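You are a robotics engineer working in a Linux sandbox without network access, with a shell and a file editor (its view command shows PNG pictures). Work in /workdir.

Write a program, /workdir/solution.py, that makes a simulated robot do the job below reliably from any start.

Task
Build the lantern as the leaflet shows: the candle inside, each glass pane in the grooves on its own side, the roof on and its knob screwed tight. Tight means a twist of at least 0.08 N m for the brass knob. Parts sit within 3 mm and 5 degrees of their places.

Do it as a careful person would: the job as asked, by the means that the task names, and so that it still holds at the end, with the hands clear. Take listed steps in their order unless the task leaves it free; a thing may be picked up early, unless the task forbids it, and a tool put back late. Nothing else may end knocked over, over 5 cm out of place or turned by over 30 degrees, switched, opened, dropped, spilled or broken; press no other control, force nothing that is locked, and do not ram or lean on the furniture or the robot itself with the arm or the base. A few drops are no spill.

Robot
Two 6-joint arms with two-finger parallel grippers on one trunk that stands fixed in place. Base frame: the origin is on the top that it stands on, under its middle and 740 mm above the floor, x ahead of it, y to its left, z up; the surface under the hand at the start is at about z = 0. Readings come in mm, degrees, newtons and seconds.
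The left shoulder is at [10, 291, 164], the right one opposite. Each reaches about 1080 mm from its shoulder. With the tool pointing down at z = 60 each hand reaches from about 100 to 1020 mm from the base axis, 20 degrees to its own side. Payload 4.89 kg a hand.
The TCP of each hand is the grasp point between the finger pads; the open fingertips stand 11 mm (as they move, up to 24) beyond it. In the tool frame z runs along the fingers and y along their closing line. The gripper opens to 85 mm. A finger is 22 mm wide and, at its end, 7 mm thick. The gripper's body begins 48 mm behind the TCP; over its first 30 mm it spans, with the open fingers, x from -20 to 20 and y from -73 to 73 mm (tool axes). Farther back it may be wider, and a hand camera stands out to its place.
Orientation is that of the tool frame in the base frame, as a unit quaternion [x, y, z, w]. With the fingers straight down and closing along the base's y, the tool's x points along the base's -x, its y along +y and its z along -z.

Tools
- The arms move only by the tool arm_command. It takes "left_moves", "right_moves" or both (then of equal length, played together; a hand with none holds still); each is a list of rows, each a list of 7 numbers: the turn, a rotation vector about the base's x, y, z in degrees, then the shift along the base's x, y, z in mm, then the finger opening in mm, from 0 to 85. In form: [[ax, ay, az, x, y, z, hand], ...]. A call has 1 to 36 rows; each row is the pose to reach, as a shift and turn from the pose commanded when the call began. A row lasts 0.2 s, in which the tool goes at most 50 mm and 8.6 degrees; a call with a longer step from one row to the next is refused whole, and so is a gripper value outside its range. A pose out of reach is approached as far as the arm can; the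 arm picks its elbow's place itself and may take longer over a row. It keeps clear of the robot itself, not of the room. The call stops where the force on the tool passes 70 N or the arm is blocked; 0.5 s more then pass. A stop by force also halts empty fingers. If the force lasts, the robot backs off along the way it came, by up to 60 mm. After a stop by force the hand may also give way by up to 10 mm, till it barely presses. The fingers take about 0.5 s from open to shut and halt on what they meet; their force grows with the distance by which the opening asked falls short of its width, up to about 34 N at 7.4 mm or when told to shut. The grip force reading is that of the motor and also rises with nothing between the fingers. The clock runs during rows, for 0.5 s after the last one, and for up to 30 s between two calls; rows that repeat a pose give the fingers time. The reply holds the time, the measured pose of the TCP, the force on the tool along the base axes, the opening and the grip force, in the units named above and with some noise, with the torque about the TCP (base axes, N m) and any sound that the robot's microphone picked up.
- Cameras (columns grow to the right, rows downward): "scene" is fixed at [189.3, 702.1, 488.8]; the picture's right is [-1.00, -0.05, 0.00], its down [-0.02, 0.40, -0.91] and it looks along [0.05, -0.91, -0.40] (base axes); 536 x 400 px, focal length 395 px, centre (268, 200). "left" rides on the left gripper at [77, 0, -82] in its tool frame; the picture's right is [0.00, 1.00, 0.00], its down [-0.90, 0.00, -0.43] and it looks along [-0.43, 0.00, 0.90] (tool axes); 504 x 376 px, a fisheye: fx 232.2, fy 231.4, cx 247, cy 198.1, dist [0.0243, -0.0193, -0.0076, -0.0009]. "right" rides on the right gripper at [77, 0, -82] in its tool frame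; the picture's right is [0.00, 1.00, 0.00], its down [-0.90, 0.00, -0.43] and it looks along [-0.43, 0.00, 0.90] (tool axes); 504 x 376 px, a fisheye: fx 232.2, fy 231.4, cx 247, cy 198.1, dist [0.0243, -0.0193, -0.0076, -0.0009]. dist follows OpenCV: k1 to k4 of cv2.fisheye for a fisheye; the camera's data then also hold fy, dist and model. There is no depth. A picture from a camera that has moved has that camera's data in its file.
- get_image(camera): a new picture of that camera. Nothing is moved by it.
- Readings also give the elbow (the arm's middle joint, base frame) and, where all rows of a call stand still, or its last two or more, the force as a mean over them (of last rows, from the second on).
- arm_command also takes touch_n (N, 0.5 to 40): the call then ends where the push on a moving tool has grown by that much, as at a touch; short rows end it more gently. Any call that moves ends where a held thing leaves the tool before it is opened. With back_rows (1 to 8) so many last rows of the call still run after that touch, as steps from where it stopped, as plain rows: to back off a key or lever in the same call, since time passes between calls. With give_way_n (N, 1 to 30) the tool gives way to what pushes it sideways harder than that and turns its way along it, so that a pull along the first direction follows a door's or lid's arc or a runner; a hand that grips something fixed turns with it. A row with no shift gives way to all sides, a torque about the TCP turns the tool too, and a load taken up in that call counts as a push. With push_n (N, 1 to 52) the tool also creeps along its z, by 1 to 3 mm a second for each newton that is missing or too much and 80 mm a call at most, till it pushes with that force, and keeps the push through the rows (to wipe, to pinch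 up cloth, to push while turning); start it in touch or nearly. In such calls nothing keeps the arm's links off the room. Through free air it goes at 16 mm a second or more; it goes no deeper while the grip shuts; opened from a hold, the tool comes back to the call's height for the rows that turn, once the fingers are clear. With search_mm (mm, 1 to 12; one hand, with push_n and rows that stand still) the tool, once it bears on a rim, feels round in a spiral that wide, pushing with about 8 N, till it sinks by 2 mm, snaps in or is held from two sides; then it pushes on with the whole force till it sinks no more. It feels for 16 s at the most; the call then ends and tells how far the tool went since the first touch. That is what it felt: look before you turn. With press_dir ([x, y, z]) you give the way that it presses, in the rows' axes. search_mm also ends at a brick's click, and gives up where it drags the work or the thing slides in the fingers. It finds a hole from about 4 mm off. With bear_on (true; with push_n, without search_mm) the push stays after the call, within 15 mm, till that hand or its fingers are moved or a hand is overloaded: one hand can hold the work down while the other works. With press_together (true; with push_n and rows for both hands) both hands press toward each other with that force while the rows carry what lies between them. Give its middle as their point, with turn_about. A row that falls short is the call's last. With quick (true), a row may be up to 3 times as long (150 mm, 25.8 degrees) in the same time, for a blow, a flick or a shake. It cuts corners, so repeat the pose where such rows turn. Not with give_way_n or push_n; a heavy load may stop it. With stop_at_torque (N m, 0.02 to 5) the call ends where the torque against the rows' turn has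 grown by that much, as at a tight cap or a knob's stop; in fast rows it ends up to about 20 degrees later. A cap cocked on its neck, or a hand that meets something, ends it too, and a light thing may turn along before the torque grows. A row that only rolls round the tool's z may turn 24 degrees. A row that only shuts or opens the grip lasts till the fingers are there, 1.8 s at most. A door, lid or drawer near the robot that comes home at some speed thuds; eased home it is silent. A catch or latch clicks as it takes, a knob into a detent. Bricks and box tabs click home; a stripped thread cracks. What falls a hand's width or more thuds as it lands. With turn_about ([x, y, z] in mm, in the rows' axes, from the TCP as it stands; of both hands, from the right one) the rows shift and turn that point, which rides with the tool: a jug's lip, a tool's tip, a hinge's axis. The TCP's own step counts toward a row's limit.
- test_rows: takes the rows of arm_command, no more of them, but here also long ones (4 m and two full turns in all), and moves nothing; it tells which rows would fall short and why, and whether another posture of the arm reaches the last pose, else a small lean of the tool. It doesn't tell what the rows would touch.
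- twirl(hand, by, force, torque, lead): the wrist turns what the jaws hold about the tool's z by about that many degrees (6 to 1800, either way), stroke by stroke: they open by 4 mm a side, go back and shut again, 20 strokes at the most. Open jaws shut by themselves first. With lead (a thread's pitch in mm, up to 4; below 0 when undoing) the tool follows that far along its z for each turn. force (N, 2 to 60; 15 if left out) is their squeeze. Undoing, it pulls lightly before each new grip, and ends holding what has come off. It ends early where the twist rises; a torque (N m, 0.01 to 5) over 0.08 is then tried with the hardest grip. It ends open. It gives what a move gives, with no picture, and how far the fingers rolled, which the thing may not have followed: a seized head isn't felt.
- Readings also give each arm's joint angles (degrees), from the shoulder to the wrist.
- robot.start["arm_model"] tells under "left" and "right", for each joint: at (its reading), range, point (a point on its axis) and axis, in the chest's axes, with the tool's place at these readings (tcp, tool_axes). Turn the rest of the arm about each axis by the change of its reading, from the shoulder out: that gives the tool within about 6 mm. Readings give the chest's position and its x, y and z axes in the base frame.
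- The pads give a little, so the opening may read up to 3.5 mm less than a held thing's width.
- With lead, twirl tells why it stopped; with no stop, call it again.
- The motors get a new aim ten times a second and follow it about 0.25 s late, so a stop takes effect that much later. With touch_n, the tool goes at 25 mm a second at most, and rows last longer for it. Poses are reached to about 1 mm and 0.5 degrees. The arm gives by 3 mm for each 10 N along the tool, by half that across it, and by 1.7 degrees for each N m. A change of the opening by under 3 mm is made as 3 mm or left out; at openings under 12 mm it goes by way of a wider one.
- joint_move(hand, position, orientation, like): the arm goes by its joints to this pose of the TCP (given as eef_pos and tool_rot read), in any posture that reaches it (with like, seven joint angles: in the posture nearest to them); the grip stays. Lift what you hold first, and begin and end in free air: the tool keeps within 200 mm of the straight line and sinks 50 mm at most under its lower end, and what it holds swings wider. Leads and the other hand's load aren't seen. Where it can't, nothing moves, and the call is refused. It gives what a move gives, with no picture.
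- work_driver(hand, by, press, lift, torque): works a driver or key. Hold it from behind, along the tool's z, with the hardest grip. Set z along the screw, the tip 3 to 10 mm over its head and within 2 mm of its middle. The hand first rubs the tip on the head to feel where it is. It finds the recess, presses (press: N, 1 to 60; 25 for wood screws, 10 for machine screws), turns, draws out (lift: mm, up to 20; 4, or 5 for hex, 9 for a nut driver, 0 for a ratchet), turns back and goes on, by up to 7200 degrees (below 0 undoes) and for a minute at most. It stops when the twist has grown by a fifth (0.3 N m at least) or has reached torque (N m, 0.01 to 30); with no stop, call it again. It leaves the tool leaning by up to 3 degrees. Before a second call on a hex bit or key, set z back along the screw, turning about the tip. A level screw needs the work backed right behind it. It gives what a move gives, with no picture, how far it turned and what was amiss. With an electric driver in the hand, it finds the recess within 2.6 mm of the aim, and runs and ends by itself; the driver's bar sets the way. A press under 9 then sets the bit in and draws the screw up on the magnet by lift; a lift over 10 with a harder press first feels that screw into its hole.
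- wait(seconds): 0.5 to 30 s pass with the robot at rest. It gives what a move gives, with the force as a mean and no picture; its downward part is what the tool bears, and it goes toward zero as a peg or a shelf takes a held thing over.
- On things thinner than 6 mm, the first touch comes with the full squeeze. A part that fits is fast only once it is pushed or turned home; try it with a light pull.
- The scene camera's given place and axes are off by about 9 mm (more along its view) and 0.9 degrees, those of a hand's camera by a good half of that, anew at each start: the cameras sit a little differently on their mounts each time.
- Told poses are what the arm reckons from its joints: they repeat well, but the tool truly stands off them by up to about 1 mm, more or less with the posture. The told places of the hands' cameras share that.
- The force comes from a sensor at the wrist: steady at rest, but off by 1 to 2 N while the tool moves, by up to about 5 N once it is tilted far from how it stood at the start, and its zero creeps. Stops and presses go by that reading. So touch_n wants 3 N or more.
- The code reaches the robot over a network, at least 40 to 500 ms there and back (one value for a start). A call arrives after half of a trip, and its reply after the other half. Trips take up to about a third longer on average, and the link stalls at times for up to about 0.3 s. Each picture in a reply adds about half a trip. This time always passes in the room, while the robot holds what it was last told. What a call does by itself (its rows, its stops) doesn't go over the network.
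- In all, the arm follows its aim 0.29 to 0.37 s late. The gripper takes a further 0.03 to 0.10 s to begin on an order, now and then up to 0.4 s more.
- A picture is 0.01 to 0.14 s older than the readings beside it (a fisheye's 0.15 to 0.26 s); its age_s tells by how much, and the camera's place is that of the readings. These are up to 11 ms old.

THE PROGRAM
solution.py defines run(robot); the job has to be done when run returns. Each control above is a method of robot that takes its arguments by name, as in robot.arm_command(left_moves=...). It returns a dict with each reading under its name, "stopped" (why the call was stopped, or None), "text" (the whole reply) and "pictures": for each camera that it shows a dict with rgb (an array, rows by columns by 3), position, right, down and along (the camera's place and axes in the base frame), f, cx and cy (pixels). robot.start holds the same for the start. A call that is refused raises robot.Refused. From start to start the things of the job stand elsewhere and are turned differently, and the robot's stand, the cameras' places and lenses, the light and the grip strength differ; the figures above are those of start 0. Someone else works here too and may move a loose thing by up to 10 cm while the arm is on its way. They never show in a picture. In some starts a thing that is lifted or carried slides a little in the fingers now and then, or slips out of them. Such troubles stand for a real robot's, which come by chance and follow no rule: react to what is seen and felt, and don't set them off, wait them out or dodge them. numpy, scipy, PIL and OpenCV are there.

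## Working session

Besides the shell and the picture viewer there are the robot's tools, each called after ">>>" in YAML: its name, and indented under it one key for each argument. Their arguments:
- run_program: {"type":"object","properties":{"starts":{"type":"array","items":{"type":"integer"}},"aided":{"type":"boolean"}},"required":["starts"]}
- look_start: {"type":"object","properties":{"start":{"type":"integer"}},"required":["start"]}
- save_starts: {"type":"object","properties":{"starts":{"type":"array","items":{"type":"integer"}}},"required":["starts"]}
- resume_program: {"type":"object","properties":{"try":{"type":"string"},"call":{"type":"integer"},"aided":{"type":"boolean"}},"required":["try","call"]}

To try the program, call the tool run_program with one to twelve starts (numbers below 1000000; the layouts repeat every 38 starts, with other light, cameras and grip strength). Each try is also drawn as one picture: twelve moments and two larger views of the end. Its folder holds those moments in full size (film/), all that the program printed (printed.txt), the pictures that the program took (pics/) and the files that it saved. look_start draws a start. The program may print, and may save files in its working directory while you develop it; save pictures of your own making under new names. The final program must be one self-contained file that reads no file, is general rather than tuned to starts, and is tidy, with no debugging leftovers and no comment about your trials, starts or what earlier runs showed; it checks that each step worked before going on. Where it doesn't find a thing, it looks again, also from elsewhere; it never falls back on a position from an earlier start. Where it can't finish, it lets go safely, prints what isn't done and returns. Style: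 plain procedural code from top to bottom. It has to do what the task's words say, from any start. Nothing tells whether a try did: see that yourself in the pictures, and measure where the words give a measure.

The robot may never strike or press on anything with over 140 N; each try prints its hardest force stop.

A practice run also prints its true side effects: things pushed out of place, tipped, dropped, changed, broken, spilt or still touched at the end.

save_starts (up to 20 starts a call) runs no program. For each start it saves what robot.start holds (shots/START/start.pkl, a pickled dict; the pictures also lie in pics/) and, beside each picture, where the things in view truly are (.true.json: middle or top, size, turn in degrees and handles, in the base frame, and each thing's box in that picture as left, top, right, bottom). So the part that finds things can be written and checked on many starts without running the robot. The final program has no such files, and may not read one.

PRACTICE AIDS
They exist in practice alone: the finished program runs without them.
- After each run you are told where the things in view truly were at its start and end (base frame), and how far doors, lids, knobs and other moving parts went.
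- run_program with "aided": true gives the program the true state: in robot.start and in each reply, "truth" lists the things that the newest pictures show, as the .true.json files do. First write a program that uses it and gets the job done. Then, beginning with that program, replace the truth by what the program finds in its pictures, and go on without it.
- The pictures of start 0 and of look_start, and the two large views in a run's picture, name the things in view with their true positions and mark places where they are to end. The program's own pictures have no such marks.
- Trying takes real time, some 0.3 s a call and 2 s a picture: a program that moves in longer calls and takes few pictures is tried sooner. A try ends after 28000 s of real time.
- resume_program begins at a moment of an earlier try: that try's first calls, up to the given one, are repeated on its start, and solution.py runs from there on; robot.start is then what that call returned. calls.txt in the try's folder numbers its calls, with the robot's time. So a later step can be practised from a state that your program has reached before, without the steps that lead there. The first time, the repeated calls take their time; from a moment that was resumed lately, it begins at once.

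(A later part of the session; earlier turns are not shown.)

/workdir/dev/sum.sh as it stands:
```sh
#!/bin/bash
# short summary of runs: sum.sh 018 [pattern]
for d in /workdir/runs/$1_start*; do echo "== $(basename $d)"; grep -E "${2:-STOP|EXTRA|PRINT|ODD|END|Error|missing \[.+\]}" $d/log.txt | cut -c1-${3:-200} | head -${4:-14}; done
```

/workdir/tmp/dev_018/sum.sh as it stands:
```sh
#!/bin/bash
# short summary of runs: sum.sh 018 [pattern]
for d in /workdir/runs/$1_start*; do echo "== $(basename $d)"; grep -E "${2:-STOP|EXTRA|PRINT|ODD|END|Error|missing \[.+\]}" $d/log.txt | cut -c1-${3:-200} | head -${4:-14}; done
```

```bash
cd /workdir; ls; ls dev; wc -l dev/*.py solution.py
```

```text
dev
pics
runs
shots
solution.py
start0
tmp
base.py
build.sh
cal0.py
cal1.py
cal2.py
cal3.py
cal4.py
col.py
core.py
dbg.py
e1.py
e2.py
e3.py
e4.py
e5.py
e6.py
e7.py
e8.py
ed.py
ends.py
ends2.py
ev.py
fallen.py
feas.py
feas2.py
find.py
fit.py
fl.py
geo.py
geo2.py
job.py
kn.py
lib.py
main.py
mc.py
mkends.py
mkends2.py
mkpc.py
mont.py
pc.py
pecks.sh
plan.py
prep.py
res.py
rescue.py
rs.sh
rsum.sh
s.sh
seg.sh
slides.py
sum.sh
survey.py
t.py
t2.py
t3.py
t4.py
t5.py
t6.py
t7.py
t8.py
tfind.py
tmp_edit.py
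view.py
x.py
xdrop.py
y.py
z.py
    45 dev/base.py
    80 dev/cal0.py
    15 dev/cal1.py
    26 dev/cal2.py
    28 dev/cal3.py
    26 dev/cal4.py
    45 dev/col.py
   329 dev/core.py
   104 dev/dbg.py
    56 dev/e1.py
    78 dev/e2.py
    55 dev/e3.py
    23 dev/e4.py
    26 dev/e5.py
    26 dev/e6.py
    31 dev/e7.py
    23 dev/e8.py
    12 dev/ed.py
    29 dev/ends.py
    21 dev/ends2.py
    42 dev/ev.py
   189 dev/fallen.py
    60 dev/feas.py
    32 dev/feas2.py
    92 dev/find.py
   214 dev/fit.py
    17 dev/fl.py
    26 dev/geo.py
    22 dev/geo2.py
   408 dev/job.py
    21 dev/kn.py
    45 dev/lib.py
    89 dev/main.py
    32 dev/mc.py
    29 dev/mkends.py
    22 dev/mkends2.py
    12 dev/mkpc.py
    11 dev/mont.py
    11 dev/pc.py
   172 dev/plan.py
    12 dev/prep.py
     6 dev/res.py
   229 dev/rescue.py
    24 dev/slides.py
   136 dev/survey.py
    12 dev/t.py
     8 dev/t2.py
   199 dev/t3.py
     5 dev/t4.py
    12 dev/t5.py
     7 dev/t6.py
    10 dev/t7.py
    25 dev/t8.py
    21 dev/tfind.py
    25 dev/tmp_edit.py
    18 dev/view.py
    12 dev/x.py
    21 dev/xdrop.py
    15 dev/y.py
    11 dev/z.py
  1962 solution.py
  5394 total
```

```bash
cd /workdir; cat dev/job.py
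```

```text
# ---------------------------------------------------------------- choosing how to move a part

GRIP_HEIGHT = {"candle": 28.5, "post": 110, "pane": 94, "roof": 56, "knob": 26}
GRIP_EVERY = {"candle": 15, "post": 90, "pane": 180, "roof": 15, "knob": 15}
WIDTH = {"candle": 37, "post": 16, "pane": 3, "roof": 28, "knob": 25.5}
OPENING = {"candle": 58, "post": 36, "pane": 24, "roof": 50, "knob": 45}
DEPTH = {"candle": 7, "post": 18, "pane": 112, "roof": 9, "knob": 5}
LOOK_FROM = {"candle": 15, "post": 65, "pane": 30, "roof": 20, "knob": 15}
TOUCH = {"candle": 4, "post": 7, "pane": 5, "roof": 6, "knob": 4}
PLAY = {"candle": 1.2, "post": 1.8, "pane": 1.2, "roof": 1.1, "knob": 1.1}
SHORTFALL = {"candle": 4, "post": 6, "pane": 10, "roof": 3, "knob": 1.8}
JUST_GRIPPED, CARRIED, JUST_SOUNDED, SOUNDED = (1.2, 0.3, 0.02), (0.4, 6, 0.6), (0.4, 0.5, 1.5), (0.4, 0.5, 0.6)
SEARCHES = ([(0, 0), (1.2, 0), (-1.2, 0), (0, 0.8), (0, -0.8), (0, 0)],
            [(0, 0), (2.4, 0), (-2.4, 0), (1, 1), (-1, -1), (1, -1), (-1, 1), (0, 1.8), (0, -1.8), (0, 0)])


def grips_of(name):
    """Poses of the tool, in the part's frame, at which it can hold the part; each with how awkward that is."""
    return [(abs(lean) + 10 * (name == "roof" and yaw % 90 > 0),
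             pointing_down([0, 0, GRIP_HEIGHT[kind(name)] - 12], yaw) @ frame([0, 0, 0], turn([0, lean, 0])) @ frame(-12 * UP))
            for lean in (0, -15, 15, -28) for yaw in range(0, 360, GRIP_EVERY[kind(name)])]


def places_of(name, first_side=None):
    """Poses in the base's frame at which the part is where it belongs."""
    if kind(name) == "post":
        return free_sockets()
    if kind(name) == "pane":
        side = 90 * (PANES.index(name) + (state["first side"] if first_side is None else first_side))
        return [standing(spin(side) @ vec(0, -45, 22), side + flip) for flip in (0, 180)]
    height = {"candle": 22, "roof": 125, "knob": 184}[name]
    return [standing(height * UP, yaw) for yaw in range(0, 360, 90 if name == "roof" else 60)]


def column_room(hand, poses, name, grips):
    """Room for the hand on its way straight between each of the poses and the height at which it carries the part."""
    level, gap = travel_height(GRIP_HEIGHT[kind(name)]), OPENING[kind(name)]
    lower = [shifted(pose, UP * t * max(0, level - pose[2, 3])) for pose in poses for t in (0, 0.25, 0.55)]
    loads = [load_spheres(name, grip) for grip in grips]
    return np.minimum(clearance(hand, lower, gap, [name]).reshape(-1, 3).min(1),
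                      clearance(hand, [raised(pose, level) for pose in poses], gap, [name], loads))


def turn_cost(a, b):
    return 0.008 * abs(wrap(heading(a[:3, 1]) - heading(b[:3, 1])))


def best_place(hand, name, grip, places):
    """Merit of the best of the places for a part that is held with this grip, and that place."""
    poses = [state["things"]["base"] @ place @ grip for place in places]
    room = column_room(hand, poses, name, [grip])
    merits = [min(r, 12) - turn_cost(pose, pointing_down([0, 0, 0], 0)) for r, pose in zip(room, poses)]
    return max(merits), places[int(np.argmax(merits))]


def best_grip(name, places):
    """Merit of the best way to take the part to one of the places, with the hand and the grip for it."""
    best = (-np.inf, None, None)
    for hand in HANDS:
        grips = grips_of(name)
        poses = [state["things"][name] @ grip for _, grip in grips]
        rooms = column_room(hand, poses, name, [grip for _, grip in grips])
        merits = [min(room, 12) - 0.4 * cost - turn_cost(pose, state[hand]["aim"]) - (state[hand]["aim"][2, 3] > 600) * 2
                  - 4 * sum(gap_between(pose, failed)[1] < 20 for failed in state["failed grips"])
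                  for room, (cost, _), pose in zip(rooms, grips, poses)]
        for k in np.argsort(merits)[::-1]:
            if merits[k] > best[0]:
                shortage = min(0, best_place(hand, name, grips[k][1], places)[0] - 10)
                best = max(best, (merits[k] + shortage, hand, grips[k][1]), key=lambda way: way[0])
    return best


def roomiest(hand, poses):
    """The first of the poses that leaves the hand enough room, or else the one that leaves most."""
    load = load_of(hand)
    poses = [raised(pose, travel_height(hang_of(pose, load))) for pose in poses]
    return poses[int(np.argmax(np.minimum(clearance(hand, poses, state[hand]["gap"], load=load), 10)))]


def level_shift(pose, x, y):
    """The tool's pose shifted along the level directions of its own x and y."""
    across = pose[:3, 1] * [1, 1, 0]
    return shifted(pose, x * np.cross(UP, across) + y * across)


# ---------------------------------------------------------------- taking a part

def locate(name, views, shift, least=0.35):
    """Correct the pose of a thing that stands about where it was last seen."""
    pose, shares = fit_edges(views, name, state["things"][name], spread_of(name, shift))
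    if shares.min() < least:
        raise Trouble(f"the {name} is not where it was")
    record(name, pose)
    return pose


def holds(hand):
    return abs(reading(hand, "finger_gap") - state[hand]["held"]["width"]) < 2


def check_hold(hand):
    if not holds(hand):
        raise Trouble(f"the {state[hand]['held']['name']} is not between the fingers")


def look_at_load(hand, leeway=CARRIED):
    """Take a picture and correct from it how the part sits in the fingers.

    leeway is how far it may be off their middle, have slid down and have swung; a short part swings more.
    """
    check_hold(hand)
    held, view = state[hand]["held"], look(hand)
    name, across = held["name"], view["tool"][:3, 1]
    pose = view["load"][name]
    pads = frame(apply(pose, UP * (GRIP_HEIGHT[kind(name)] - 10)), np.stack([np.cross(across, UP), across, UP], 1))
    x, z, pitch = leeway
    if kind(name) in ENDS:
        pose = fit_ends(view, name, pose, pads, vec(x, z, pitch))
        pose = fit_edges([view], name, pose, (0, 0.4, 0, 0.2, 0, 0.4), (2.5, 1.5), pads)[0]
    else:
        yaw, pitch = float(name == "roof"), 8 * pitch * (name != "knob")
        starts = [moved(pose, pads, [0, 0, dz], [0, angle, 0]) for dz, angle in ((0, 0), (-z, 0), (0, 2 * pitch), (0, -2 * pitch))]
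        slid, better = max((fit_edges([view], name, start, (x, 0.4, z, 0.3, pitch, 4 * yaw), (10, 5, 2.5, 1.5), pads)
                            for start in starts), key=lambda fit: fit[1][0])
        pose, share = fit_edges([view], name, pose, (x, 0.4, 0.3, 0.2, 0.1, yaw), (2.5, 1.5), pads)
        if better[0] > share[0] + 0.1:
            pose = slid
    held["grip"] = np.linalg.inv(pose) @ view["tool"]
    view["load"][name] = pose
    return view


def upright_grip(pose, grip):
    """The tool's pose for a grip on a part that leans a little: at its place on the part, but not leaning with it."""
    return frame(apply(pose, grip[:3, 3]), spin(yaw_of(pose)) @ grip[:3, :3])


def approach(hand, name, grip):
    """Look at the part from aside and from above; returns its pose and that of the tool for this grip."""
    things, on_table = state["things"], not state[OTHER[hand]]["held"]
    goal, least = things[name] @ grip, 0.35 if on_table else 0.22
    travel(hand, roomiest(hand, [level_shift(goal, x, y) for x in (-30, 0, 30) for y in (65, -65)]), gap=OPENING[kind(name)])
    views = [look(hand)]
    if on_table:
        seen = refine(name, things[name], views)[0]
        things[name] = seen @ standing([0, 0, 0], 90 * round(wrap(yaw_of(things[name]) - yaw_of(seen)) / 90))
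    travel(hand, shifted(upright_grip(locate(name, views, 2, least), grip), 52 * UP))
    views.append(look(hand))
    if on_table and kind(name) in HOLDER:
        things[name] = best_fit(views, name, things[name], 4)[0]
    pose = locate(name, views if kind(name) == "pane" else views[1:], 2, least)
    if kind(name) == "post":
        things[name] = turn_to_grooves(views, pose)
    return things[name], upright_grip(pose, grip)


def weight_on(hand):
    order("wait", seconds=0.6)
    return -reading(hand, "wrist_force")[2]


def grasp(hand, name, pose, goal, origin):
    """Come down over the part to the goal and shut the fingers; origin is where it can be set down again."""
    settle(hand, shifted(goal, 45 * UP), np.zeros(3), 0.7)
    state[hand]["unloaded"] = weight_on(hand)
    go(hand, shifted(state[hand]["aim"], -45 * UP), step=5, touch_n=6)
    state["handled"].add(name)
    go(hand, gap=0, rest=2)
    state[hand]["held"] = {"name": name, "grip": centred(tool_pose(hand), pose, name), "from": origin,
                           "width": WIDTH[kind(name)], "by top": True}


def take(name):
    """Grip the part in the way that suits its place best, and lift it."""
    things = state["things"]
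    if name == PANES[0]:
        state["first side"] = max(range(4), key=lambda side: min(
            best_grip(pane, places_of(pane, side))[0] for pane in PANES if pane in things))
    for _ in range(2):
        merit, hand, grip = best_grip(name, places_of(name))
        if merit < -22 - 4 * len(state["failed grips"]):
            raise Trouble(f"no arm can get at the {name}")
        state["hand"] = hand
        state["failed grips"].append(things[name] @ grip)
        pose, goal = approach(hand, name, grip)
        if best_place(hand, name, np.linalg.inv(pose) @ goal, places_of(name))[0] > min(merit, 4):
            break
    grasp(hand, name, pose, goal, goal)
    origin = state[hand]["aim"]
    things.pop(name)
    look_at_load(hand, JUST_GRIPPED)
    go(hand, shifted(origin, 24 * UP), step=4, rest=0)
    if kind(name) in HOLDER and weight_on(hand) - state[hand]["unloaded"] > 2.9:
        move(hand, origin, step=4, touch_n=6)
        let_go(hand)
        raise Trouble(f"the {HOLDER[kind(name)]} came up with the {name}")
    check_hold(hand)
    state["failed grips"].clear()


def let_go(hand):
    """Open the fingers a little wider than what is between them."""
    state[hand]["held"] = None
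    move(hand, shifted(state[hand]["aim"], 0.6 * UP), gap=min(85.0, float(reading(hand, "finger_gap")) + 17), rest=2)


def set_down(hand):
    """Take the held part back to where it came from and leave it there."""
    origin = state[hand]["held"]["from"]
    travel(hand, shifted(origin, 25 * UP))
    move(hand, shifted(origin, -2 * UP), step=2, touch_n=4)
    let_go(hand)
    go(hand, shifted(state[hand]["aim"], 40 * UP), step=15)


def centred(tool, pose, name):
    """The grip on a part that stood at the pose, once the pads have centred and straightened it."""
    grip = np.linalg.inv(pose) @ tool
    across = grip[:3, 1] * [1, 1, 0]
    if kind(name) in ("post", "pane"):
        across = np.round(across)
    across /= np.linalg.norm(across)
    axes = turn(np.degrees(np.cross(grip[:3, 1], across))) @ grip[:3, :3]
    return frame(grip[:3, 3] - across * (grip[:3, 3] @ across), axes)


# ---------------------------------------------------------------- putting a part in

def settle(hand, goal, point, tolerance):
    """Bring a point that rides with the tool over its goal, trying out the arm's small steps."""
    aim, lags, tried = goal, [], []
    for _ in range(6):
        go(hand, aim)
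        reached = apply(tool_pose(hand), point)
        error = np.linalg.norm((reached - apply(goal, point))[:2])
        if error < tolerance:
            return
        tried.append((error, aim))
        lags.append((reached - apply(aim, point)) * [1, 1, 0])
        aim = shifted(goal, -np.mean(lags, 0))
    go(hand, min(tried, key=lambda entry: entry[0])[1])


def seat_for(name, place, views):
    """Where the part has to go: a pane between its two posts as they stand, any other part by the base."""
    seat = state["things"]["base"] @ place
    if kind(name) != "pane":
        return seat
    tops = []
    for post in sorted(POSTS, key=lambda post: np.linalg.norm(state["things"][post][:3, 3] - seat[:3, 3]))[:2]:
        pose, _ = fit_edges(views, post, state["things"][post], (0.3, 0.3, 0, 0.25, 0.25, 1), (2, 1.5))
        tops.append(apply(pose, 130 * UP))
    yaw = yaw_of(seat) + wrap(heading(tops[1] - tops[0]) - yaw_of(seat), 180)
    return standing(at_height(np.mean(tops, 0), seat[2, 3]), yaw)


def way_in(hand, name, seat):
    """Poses of the tool that take the part from just above the rim to a little below its seat.

    A pane dips one corner into its groove first, eases that post outward and levels out. It then weaves
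    to and fro, so that an edge that rides on the lip of its groove drops in.
    """
    grip, depth = state[hand]["held"]["grip"], DEPTH[kind(name)]
    poses = [shifted(seat, UP * (depth + 5)) @ grip]
    if kind(name) == "pane":
        entries = [[seat @ frame([side * (41 + x), 0, depth + z], turn([0, side * tilt, 0])) @ frame([-41 * side, 0, 0]) @ grip
                    for x, z, tilt in ((-1.8, 5, 6), (-1.8, -5, 6), (1.6, -5, 6), (1.6, -5, 0), (0, -7, 0))] for side in (1, -1)]
        stages = max(entries, key=lambda stages: clearance(hand, stages[:2], 3).min())
        poses = stages[:1] + [pose for a, b in zip(stages, stages[1:]) for pose in steps_between(a, b, 1.2, 0.8)]
        poses += [seat @ frame([0, 2.5 * np.sin(k * np.pi / 6), depth - 7 - k]) @ grip for k in range(1, 25)]
        depth -= 36
    heights = np.r_[np.arange(depth + 4, depth - 6, -1), np.arange(depth - 6, 10, -3), np.arange(min(depth - 6, 10), -6, -1)]
    return poses + [shifted(seat, UP * height) @ grip for height in heights]


def sink(hand, name, seat, poses):
    """Lower the part through the poses till it touches; returns how far above its seat it is then."""
    grip = state[hand]["held"]["grip"]
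    settle(hand, poses[0], np.linalg.inv(grip)[:3, 3], 0.3)
    lag = (state[hand]["aim"] - poses[0])[:3, 3]
    move(hand, *[shifted(pose, lag) for pose in poses[1:]], rest=0, touch_n=TOUCH[kind(name)])
    check_hold(hand)
    return (tool_pose(hand) @ np.linalg.inv(grip))[2, 3] - seat[2, 3]


def sound(hand):
    """Touch a free spot of the table with the foot of the held part, to feel how far it has slid in the fingers."""
    arm, held = state[hand], state[hand]["held"]
    part = arm["aim"] @ np.linalg.inv(held["grip"])
    poses = [standing(spot, yaw_of(part)) @ held["grip"] for spot in lattice(range(120, 481, 40), range(-280, 281, 40), [0])]
    rooms = clearance(hand, [shifted(pose, rise * UP) for pose in poses for rise in (0, 50, 110)], arm["gap"], load=load_of(hand))
    merits = [min(room, 25) - 0.03 * gap_between(pose, part)[0] for room, pose in zip(rooms.reshape(-1, 3).min(1), poses)]
    goal = poses[np.argmax(merits)]
    travel(hand, shifted(goal, 30 * UP))
    if not move(hand, shifted(goal, -35 * UP), step=1, touch_n=4):
        raise Trouble(f"the {held['name']} does not touch the table")
    check_hold(hand)
    held["grip"] = shifted(held["grip"], UP * (tool_pose(hand) @ np.linalg.inv(held["grip"]))[2, 3])
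    go(hand, shifted(arm["aim"], 60 * UP), step=15)
    look_at_load(hand, JUST_SOUNDED)


def hover(hand, name, place, leeway):
    """Hold the part just above its place, a long one a little aside, and take a picture."""
    base = state["things"]["base"]
    above = shifted(base @ place @ state[hand]["held"]["grip"], UP * (DEPTH[kind(name)] + LOOK_FROM[kind(name)]))
    asides = [level_shift(above, 0, side * 14 * (kind(name) in ENDS)) for side in (1, -1)]
    travel(hand, min(asides, key=lambda pose: gap_between(pose, base)[0]))
    return look_at_load(hand, leeway)


def feel_in(hand, name, place, search):
    """Look from close by and try the offsets of the search in turn; returns whether the part has gone in."""
    held, depth, long = state[hand]["held"], DEPTH[kind(name)], kind(name) in ENDS
    views = [hover(hand, name, place, CARRIED)]
    if long and (search is not SEARCHES[0] or held["grip"][2, 3] > GRIP_HEIGHT[kind(name)] + 4):
        sound(hand)
        views = [hover(hand, name, place, SOUNDED)]
    if name != "roof":
        locate("base", views, 1.0, 0.3)
    seat, rim = seat_for(name, place, views), depth
    way = way_in(hand, name, seat)
    top = at_level(way[0], state[hand]["aim"][2, 3])
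    go(hand, top, rest=0)
    if long and move(hand, way[0], step=4, rest=0, touch_n=TOUCH[kind(name)]):
        go(hand, top, step=4)
        return False
    for x, y in PLAY[kind(name)] * np.array(search):
        poses = [level_shift(pose, x, y) for pose in way]
        above = sink(hand, name, seat, poses)
        if above < rim - depth + SHORTFALL[kind(name)]:
            return True
        rim = max(rim, above)
        go(hand, raised(state[hand]["aim"], poses[0][2, 3]), step=4, rest=0)
        if kind(name) == "pane" and above < depth - 15:
            break
    return False


def shows(name, pose, view):
    """Whether the picture shows the part at the pose: a pane by its colour, any other part by its edges."""
    if kind(name) == "pane":
        points = apply(pose, lattice([-28, -14, 0, 14, 28], [0], [40, 70, 98]))
        return votes([view], points[None], blocks(state["things"], [name]))[..., COLOURS.index(name)].mean() > 0.12
    found, share = fit_edges([view], name, pose, spread_of(name, 2), (3, 1.5))
    return share[0] > 0.45 and gap_between(found, pose)[0] < 5


def confirm(hand, name, place, above):
    """Look at the part's place from above it, at a pane's from beside that, and count the part in if it is there."""
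    things = state["things"]
    things[name] = things["base"] @ place
    if kind(name) == "pane":
        above = roomiest(hand, sorted([level_shift(above, 0, y) for y in (65, -65)],
                                      key=lambda pose: -gap_between(pose, things["base"])[0]))
    travel(hand, above)
    if not shows(name, things[name], look(hand)):
        raise Trouble(f"the {name} is not to be seen in its place")
    state["built"][name] = place


def put(hand):
    """Carry the held part to the lantern, feel it into its place, let go and see that it has stayed there."""
    things, held = state["things"], state[hand]["held"]
    name = held["name"]
    place = best_place(hand, name, held["grip"], places_of(name))[1]
    back = -150 if name == "roof" else -60
    for search in SEARCHES:
        centre = frame(things["base"][:3, 3], (things["base"] @ place @ held["grip"])[:3, :3])
        shifts = ((back, 0), (back, 60), (back, -60), (0, back), (0, -back), (0, 0))
        travel(hand, roomiest(hand, [level_shift(centre, x, y) for x, y in shifts]))
        locate("base", [look_at_load(hand)], 4)
        if feel_in(hand, name, place, search):
            break
    else:
        raise Trouble(f"the {name} does not go in")
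    let_go(hand)
    go(hand, shifted(state[hand]["aim"], 52 * UP), step=15)
    confirm(hand, name, place, state[hand]["aim"])


def tighten(hand):
    """Screw the knob down till the wrist feels it go tight."""
    things, built = state["things"], state["built"]
    for _ in range(6):
        poses = [pointing_down(things["knob"][:3, 3] + UP * GRIP_HEIGHT["knob"], yaw) for yaw in range(0, 360, 30)]
        room = np.minimum(column_room(hand, poses, "knob", []), 60)
        goal = poses[int(np.argmax(room + np.roll(room, 2) + np.roll(room, -2)))]
        travel(hand, shifted(goal, 45 * UP), gap=OPENING["knob"])
        view = look(hand)
        locate("base", [view], 4)
        if not shows("knob", things["knob"], view):
            del built["knob"]
            raise Trouble("the knob is not on the roof")
        goal = frame(things["knob"][:3, 3] + UP * GRIP_HEIGHT["knob"], goal[:3, :3])
        settle(hand, shifted(goal, 30 * UP), np.zeros(3), 0.4)
        go(hand, shifted(state[hand]["aim"], -31 * UP), step=5, touch_n=6)
        reply = order("twirl", hand=hand, by=900, force=15, torque=0.12, lead=1.0)
        state[hand].update(aim=tool_pose(hand), gap=OPENING["knob"])
        built["knob"] = raised(shifted(built["knob"], -UP * abs(reply.get("fingers rolled", 0)) / 360), 178)
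        record("base", things["base"])
        go(hand, shifted(state[hand]["aim"], 45 * UP), step=15)
        if "torque asked for" in (reply["stopped"] or ""):
            state["tight"] = True
            return
    raise Trouble("the knob does not go tight")
```

```bash
cd /workdir; cat dev/main.py; cat dev/seg.sh dev/s.sh; ls runs | tail -15
```

```text
# ---------------------------------------------------------------- the job

def begin(robot):
    state.update({"robot": robot, "reply": robot.start, "things": {}, "built": {}, "failed grips": [],
                  "handled": set(), "doubtful": set(), "hand": "right", "tight": False})
    for hand in HANDS:
        pose = tool_pose(hand)
        state[hand] = {"aim": pose, "gap": 85.0, "fix": np.zeros(12), "held": None,
                       "mount": axes_of(robot.start["pictures"][hand]).T @ pose[:3, :3],
                       "shoulder": vec(*robot.start["arm_model"][hand]["point"][0]) + robot.start["chest position"]}


def take_stock(name, attempt):
    """After a mishap: go up and find everything anew. A part that is still held by its top is kept for two more tries."""
    order("wait", seconds=1.0)
    state["doubtful"] = state["handled"] & {name}
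    for hand in HANDS:
        if state[hand]["held"] and not holds(hand):
            let_go(hand)
    for hand in HANDS:
        if state[hand]["held"]:
            state["things"].pop(name, None)
            if not state[hand]["held"]["by top"] or attempt % 3 == 2:
                set_down(hand)
    hand = state["hand"]
    views = overview(hand, attempt)
    if not state[hand]["held"]:
        views += overview(OTHER[hand], attempt)
    if not find_all(views):
        raise Trouble("the base is not to be seen")


def next_part():
    return next((name for name in PARTS if name not in state["built"]), "knob")


def work_on(name):
    """Do what is next to do for the part."""
    held = state[state["hand"]]["held"]
    if held and not held["by top"]:
        hand_over(state["hand"])
    elif held:
        put(state["hand"])
    elif name in state["built"]:
        tighten(state["hand"])
    elif name in state["doubtful"] or name not in state["things"]:
        recover(name)
    else:
        take(name)


def build():
    """Put the parts in, one by one; after a mishap look round and go on from how things are then."""
    mishaps, sure = dict.fromkeys(PARTS, 0), True
    while not state["tight"] and mishaps[next_part()] < 12:
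        name = next_part()
        try:
            if sure:
                work_on(name)
            else:
                take_stock(name, mishaps[name] - 1)
            sure = True
        except Exception as trouble:
            print(f"At the {name}: {trouble}.")
            mishaps[name] += 1
            sure = False


def withdraw():
    """Set down what is still held and take the hand out of the way."""
    for hand in HANDS:
        if state[hand]["held"]:
            set_down(hand)
    travel(state["hand"], parked(state["hand"]))


def run(robot):
    begin(robot)
    try:
        first_survey()
        build()
        withdraw()
    except Exception as trouble:
        print(f"Stopped: {trouble}.")
    missing = [name for name in PARTS if name not in state["built"]]
    if missing:
        print("Not done: these parts are not in the lantern:", ", ".join(missing))
    print("The lantern is built and its knob is tight." if state["tight"] else "Not done: the knob is not screwed tight.")
#!/bin/bash
# seg.sh RUN START fromcall tocall [width]
awk -v a=$3 -v b=$4 '{n=substr($1,2)+0; if(n>=a&&n<=b)print}' /workdir/runs/$1_start$2/log.txt | grep -vE "${X:-found |FIND|STOCK|weight|ODD|plan |  fit base|missing}" | sed -E 's/ +/ /g; s/ T\[[^]]*\]//' | cut -c1-${5:-175}
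#!/bin/bash
/workdir/dev/sum.sh $1 "STOP arm|PRINT |ODD|crash|Error|missing \[.+\]" ${2:-150} ${3:-12} | grep -v "head pan" | sed 's/PRINT The lantern is built and its knob is tight./OK/' | tr '\n' '~' | sed -E 's/~\[([0-9]+)\] OK/ OK@\1/g' | tr '~' '\n'
055_start177
055_start178
055_start179
056_start171
056_start180
056_start181
056_start182
056_start183
056_start184
056_start185
056_start186
056_start187
056_start188
056_start189
056_start190
```

```bash
cd /workdir; X="found |FIND|STOCK|plan " dev/seg.sh 056 182 165 265 200
```

```text
[172] peck post 2 off [-0.2 0.5] -> above -0.5 l t273.9 p[313.5, 7.3, 113.9] F[0.2, 0.2, 1.4] gap 15.9
[177] fit post 2 v[36] s2 q[0.88] d[0.03 0.49 0. ] r[ 0. 0. -0.12] [314.52 8.26 4. ] y107.04 l[0. 0.] | err [-0.5 0.3 0. ] yaw 0.0 tilt 0
[177] shows post 2 True False
[177] TAKE post 3 cpu 59
[181] fit post 3 v[37] s2 q[0.95] d[-0. -0. 0.] r[0. 0. 0.05] [ 412.74 -118.33 6. ] y-19.29 l[0. 0.] | err [-0.3 1.7 -0. ] yaw 0.7 tilt 0
[185] fit post 3 v[37, 38] s4 q[0.81 0.82] d[ 0.45 -0.83 0. ] r[0. 0. 1.96] [ 412.9 -119.26 6. ] y-17.32 l[0. 0.] | err [-0.1 0.7 -0. ] yaw 2.7 tilt 0
[185] fit post 3 v[37, 38] s4 q[0.86 0.81] d[-0.09 -0.27 0. ] r[ 0. 0. -11.4] [ 412.64 -118.6 6. ] y-12.69 l[0. 0.] | err [-0.4 1.4 -0. ] yaw 7.3 tilt 0
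[185] fit post 3 v[37, 38] s4 q[0.76 0.39] d[ 1.54 -0.73 0. ] r[0. 0. 5.9] [ 413.53 -119.84 6. ] y-31.39 l[0. 0.] | err [ 0.5 0.2 -0. ] yaw -11.4 tilt 0
[185] fit post 3 v[37, 38] s4 q[0.48 0.39] d[-1.02 2.43 0. ] r[0. 0. 4.62] [ 411.07 -116.3 6. ] y21.33 l[0. 0.] | err [-1.9 3.7 -0. ] yaw 41.3 tilt 0
[185] fit post 3 v[37, 38] s4 q[0.64 0.39] d[-0.74 1.19 0. ] r[0. 0. 3.37] [ 413.3 -117.04 6. ] y-51.92 l[0. 0.] | err [ 0.3 3. -0. ] yaw -31.9 tilt 0
[185] fit post 3 v[38] s2 q[0.84] d[-0.42 -0.2 0. ] r[ 0. 0. -1.77] [ 412.19 -118.7 6. ] y-14.46 l[0. 0.] | err [-0.8 1.3 -0. ] yaw 5.5 tilt 0
[185] grooves [0.12 1.57 1.71 0.04 0. 0.39 0.61 0. ]
[193] weight 0.1
[197] ends post 3 v39 d[0.4 0. ] pitch 0.0 | err [-0.6 0.4 0. ] yaw 0.3 tilt 0
[197] fit post 3 v[39] s0 q[0.91] d[ 0.33 0. -0. ] r[ 0. -0.05 -0.06] [ 412.42 -119.34 6. ] y75.28 l[0.03 0.03] | err [-0.5 0.7 -0. ] yaw 0.3 tilt 0
[199] weight 2.2
[199] PUT left grip [ -0.24 -0.29 110.4 ] y90.06 l[-0.05 0.1 ]
[203] ends post 3 v40 d[-0.1 -0.4] pitch 0.2 | err [ 0.3 -1.1 -0.2] yaw 0.2 tilt 1
[203] fit post 3 v[40] s0 q[0.72] d[ 0.18 0. -0. ] r[ 0. -0.08 -0.06] [241.54 93.18 163.81] y-162.85 l[-0.3 0.6] | err [ 0.2 -1.1 -0.2] yaw 0.1 tilt 1
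[203] fit base v[40] s4 q[0.85] d[0.3 0.02 0. ] r[0. 0. 0.] [259.01 38.2 0. ] y17.16 l[0. 0.] | err [0. 0.2 0. ] yaw 0.2 tilt 0
[207] ends post 3 v41 d[ -0.1 -21.6] pitch 0.1 | err [ 0.5 -1.6 -21.9] yaw 0.2 tilt 0
[207] fit post 3 v[41] s0 q[0.56] d[-0.33 -0. 0. ] r[-0. 0.14 -0.01] [276.22 89.28 65.1 ] y-162.83 l[-0.5 0.19] | err [ 0.7 -1.5 -21.9] yaw 0.2 tilt 0
[207] SOUND [ -0.37 -0.4 132.4 ] y90.13 l[ 0.01 -0.2 ]
[214] ends post 3 v42 d[ 0.3 -0. ] pitch -3.7 | err [ -0.8 0.9 -13.5] yaw 0.1 tilt 0
[214] fit post 3 v[42] s0 q[0.44] d[ 0.12 0. -0. ] r[ 0. -0.07 0.02] [318.28 165.9 59.58] y-162.90 l[ 0.78 -3.51] | err [ -0.8 0.9 -13.5] yaw 0.1 tilt 0
[214] sounded [ -0.33 -1.68 123.96] y90.13 l[-0.07 3.55] l t332.2 p[319.8, 160.0, 183.4] F[0.4, -0.1, -1.0] gap 15.9
[218] ends post 3 v43 d[0.1 0. ] pitch -0.2 | err [ -0.6 0.5 -13.9] yaw 0.2 tilt 3
[218] fit post 3 v[43] s0 q[0.69] d[0.05 0. 0. ] r[ 0. -0.05 0.03] [273.84 91.93 87.14] y-162.79 l[ 0.54 -0.39] | err [ -0.5 0.5 -13.9] yaw 0.2 tilt 3
[218] fit base v[43] s1.0 q[0.71] d[-0.07 0.07 0. ] r[0. 0. 0.2] [258.92 38.25 0. ] y17.36 l[0. 0.] | err [-0.1 0.3 0. ] yaw 0.4 tilt 0
[225] ends post 3 v44 d[-0. 0.] pitch 0.0 | err [ -0.3 0.6 -13.5] yaw 0.7 tilt 4
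[225] fit post 3 v[44] s0 q[0.81] d[-0. 0. -0.] r[0. 0.01 0.01] [240.52 93.14 163.46] y-162.27 l[0.18 0.4 ] | err [ -0.3 0.6 -13.5] yaw 0.7 tilt 4
[225] fit base v[44] s4 q[0.7] d[ 0.1 -0.11 0. ] r[ 0. 0. -0.06] [259.05 38.18 0. ] y17.30 l[0. 0.] | err [0. 0.2 0. ] yaw 0.3 tilt 0
[229] ends post 3 v45 d[ 0.1 -0. ] pitch -0.1 | err [ -0.4 0.9 -14. ] yaw -0.3 tilt 4
[229] fit post 3 v[45] s0 q[0.67] d[0.01 0. 0. ] r[ 0. -0.01 0.02] [274.35 89.45 86.96] y-162.24 l[0.2 0.36] | err [ -0.4 0.9 -14. ] yaw -0.2 tilt 4
[229] SOUND [ -0.27 -1.46 123.95] y90.06 l[-0.12 3.7 ]
[236] ends post 3 v46 d[-0. -0.] pitch 1.9 | err [-0.1 -0.2 0. ] yaw -0.3 tilt 4
[236] fit post 3 v[46] s0 q[0.37] d[-0.32 0. -0. ] r[0. 0.09 0.12] [320.61 156.43 60.07] y-162.15 l[-0.46 2.11] | err [ 0.1 -0.2 0. ] yaw -0.1 tilt 4
[236] sounded [ -0.12 -1.11 110.65] y89.96 l[-0.03 1.82] l t365.4 p[319.5, 161.6, 170.6] F[0.3, 0.5, -0.3] gap 15.9
[240] ends post 3 v47 d[-0.1 0. ] pitch 0.2 | err [ 0.1 -0.3 -0.4] yaw -0.2 tilt 2
[240] fit post 3 v[47] s0 q[0.63] d[ 0.14 -0. 0. ] r[ 0. 0.04 -0. ] [275.55 89.19 87.56] y-163.19 l[-0.53 0.45] | err [-0.1 -0.3 -0.4] yaw -0.2 tilt 2
[240] fit base v[47] s1.0 q[0.69] d[-0.21 -0.07 0. ] r[0. 0. 0.05] [258.87 38.05 0. ] y17.35 l[0. 0.] | err [-0.1 0. 0. ] yaw 0.4 tilt 0
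[243] PRINT At the post 3: the post 3 does not go in.
[260] ODD {'name': 'grooved post', 'centre': [357.0, 126.0, 169.0], 'size': [16.0, 16.0, 130.0], 'yaw': -80.0, 'tilt': 37, 'foot_top_z': [112.0, 226.0]}
[260] missing ['post 3', 'post 4', 'yellow']
[260] PUT left grip [ -0.34 -1.2 110.66] y89.96 l[0.02 1.57]
[264] ends post 3 v52 d[-0.1 0. ] pitch 0.2 | err [ 0.5 -1. -0.3] yaw 0.2 tilt 2
[264] fit post 3 v[52] s0 q[0.68] d[ 0.02 -0. 0. ] r[-0. -0.04 0. ] [242.47 93.51 161.75] y-162.77 l[0.08 0.45] | err [ 0.6 -1. -0.3] yaw 0.2 tilt 2
[264] fit base v[52] s4 q[0.71] d[-0.36 0.63 0. ] r[0. 0. 0.02] [259.2 38.24 0. ] y17.23 l[0. 0.] | err [0.2 0.2 0. ] yaw 0.2 tilt 0
```

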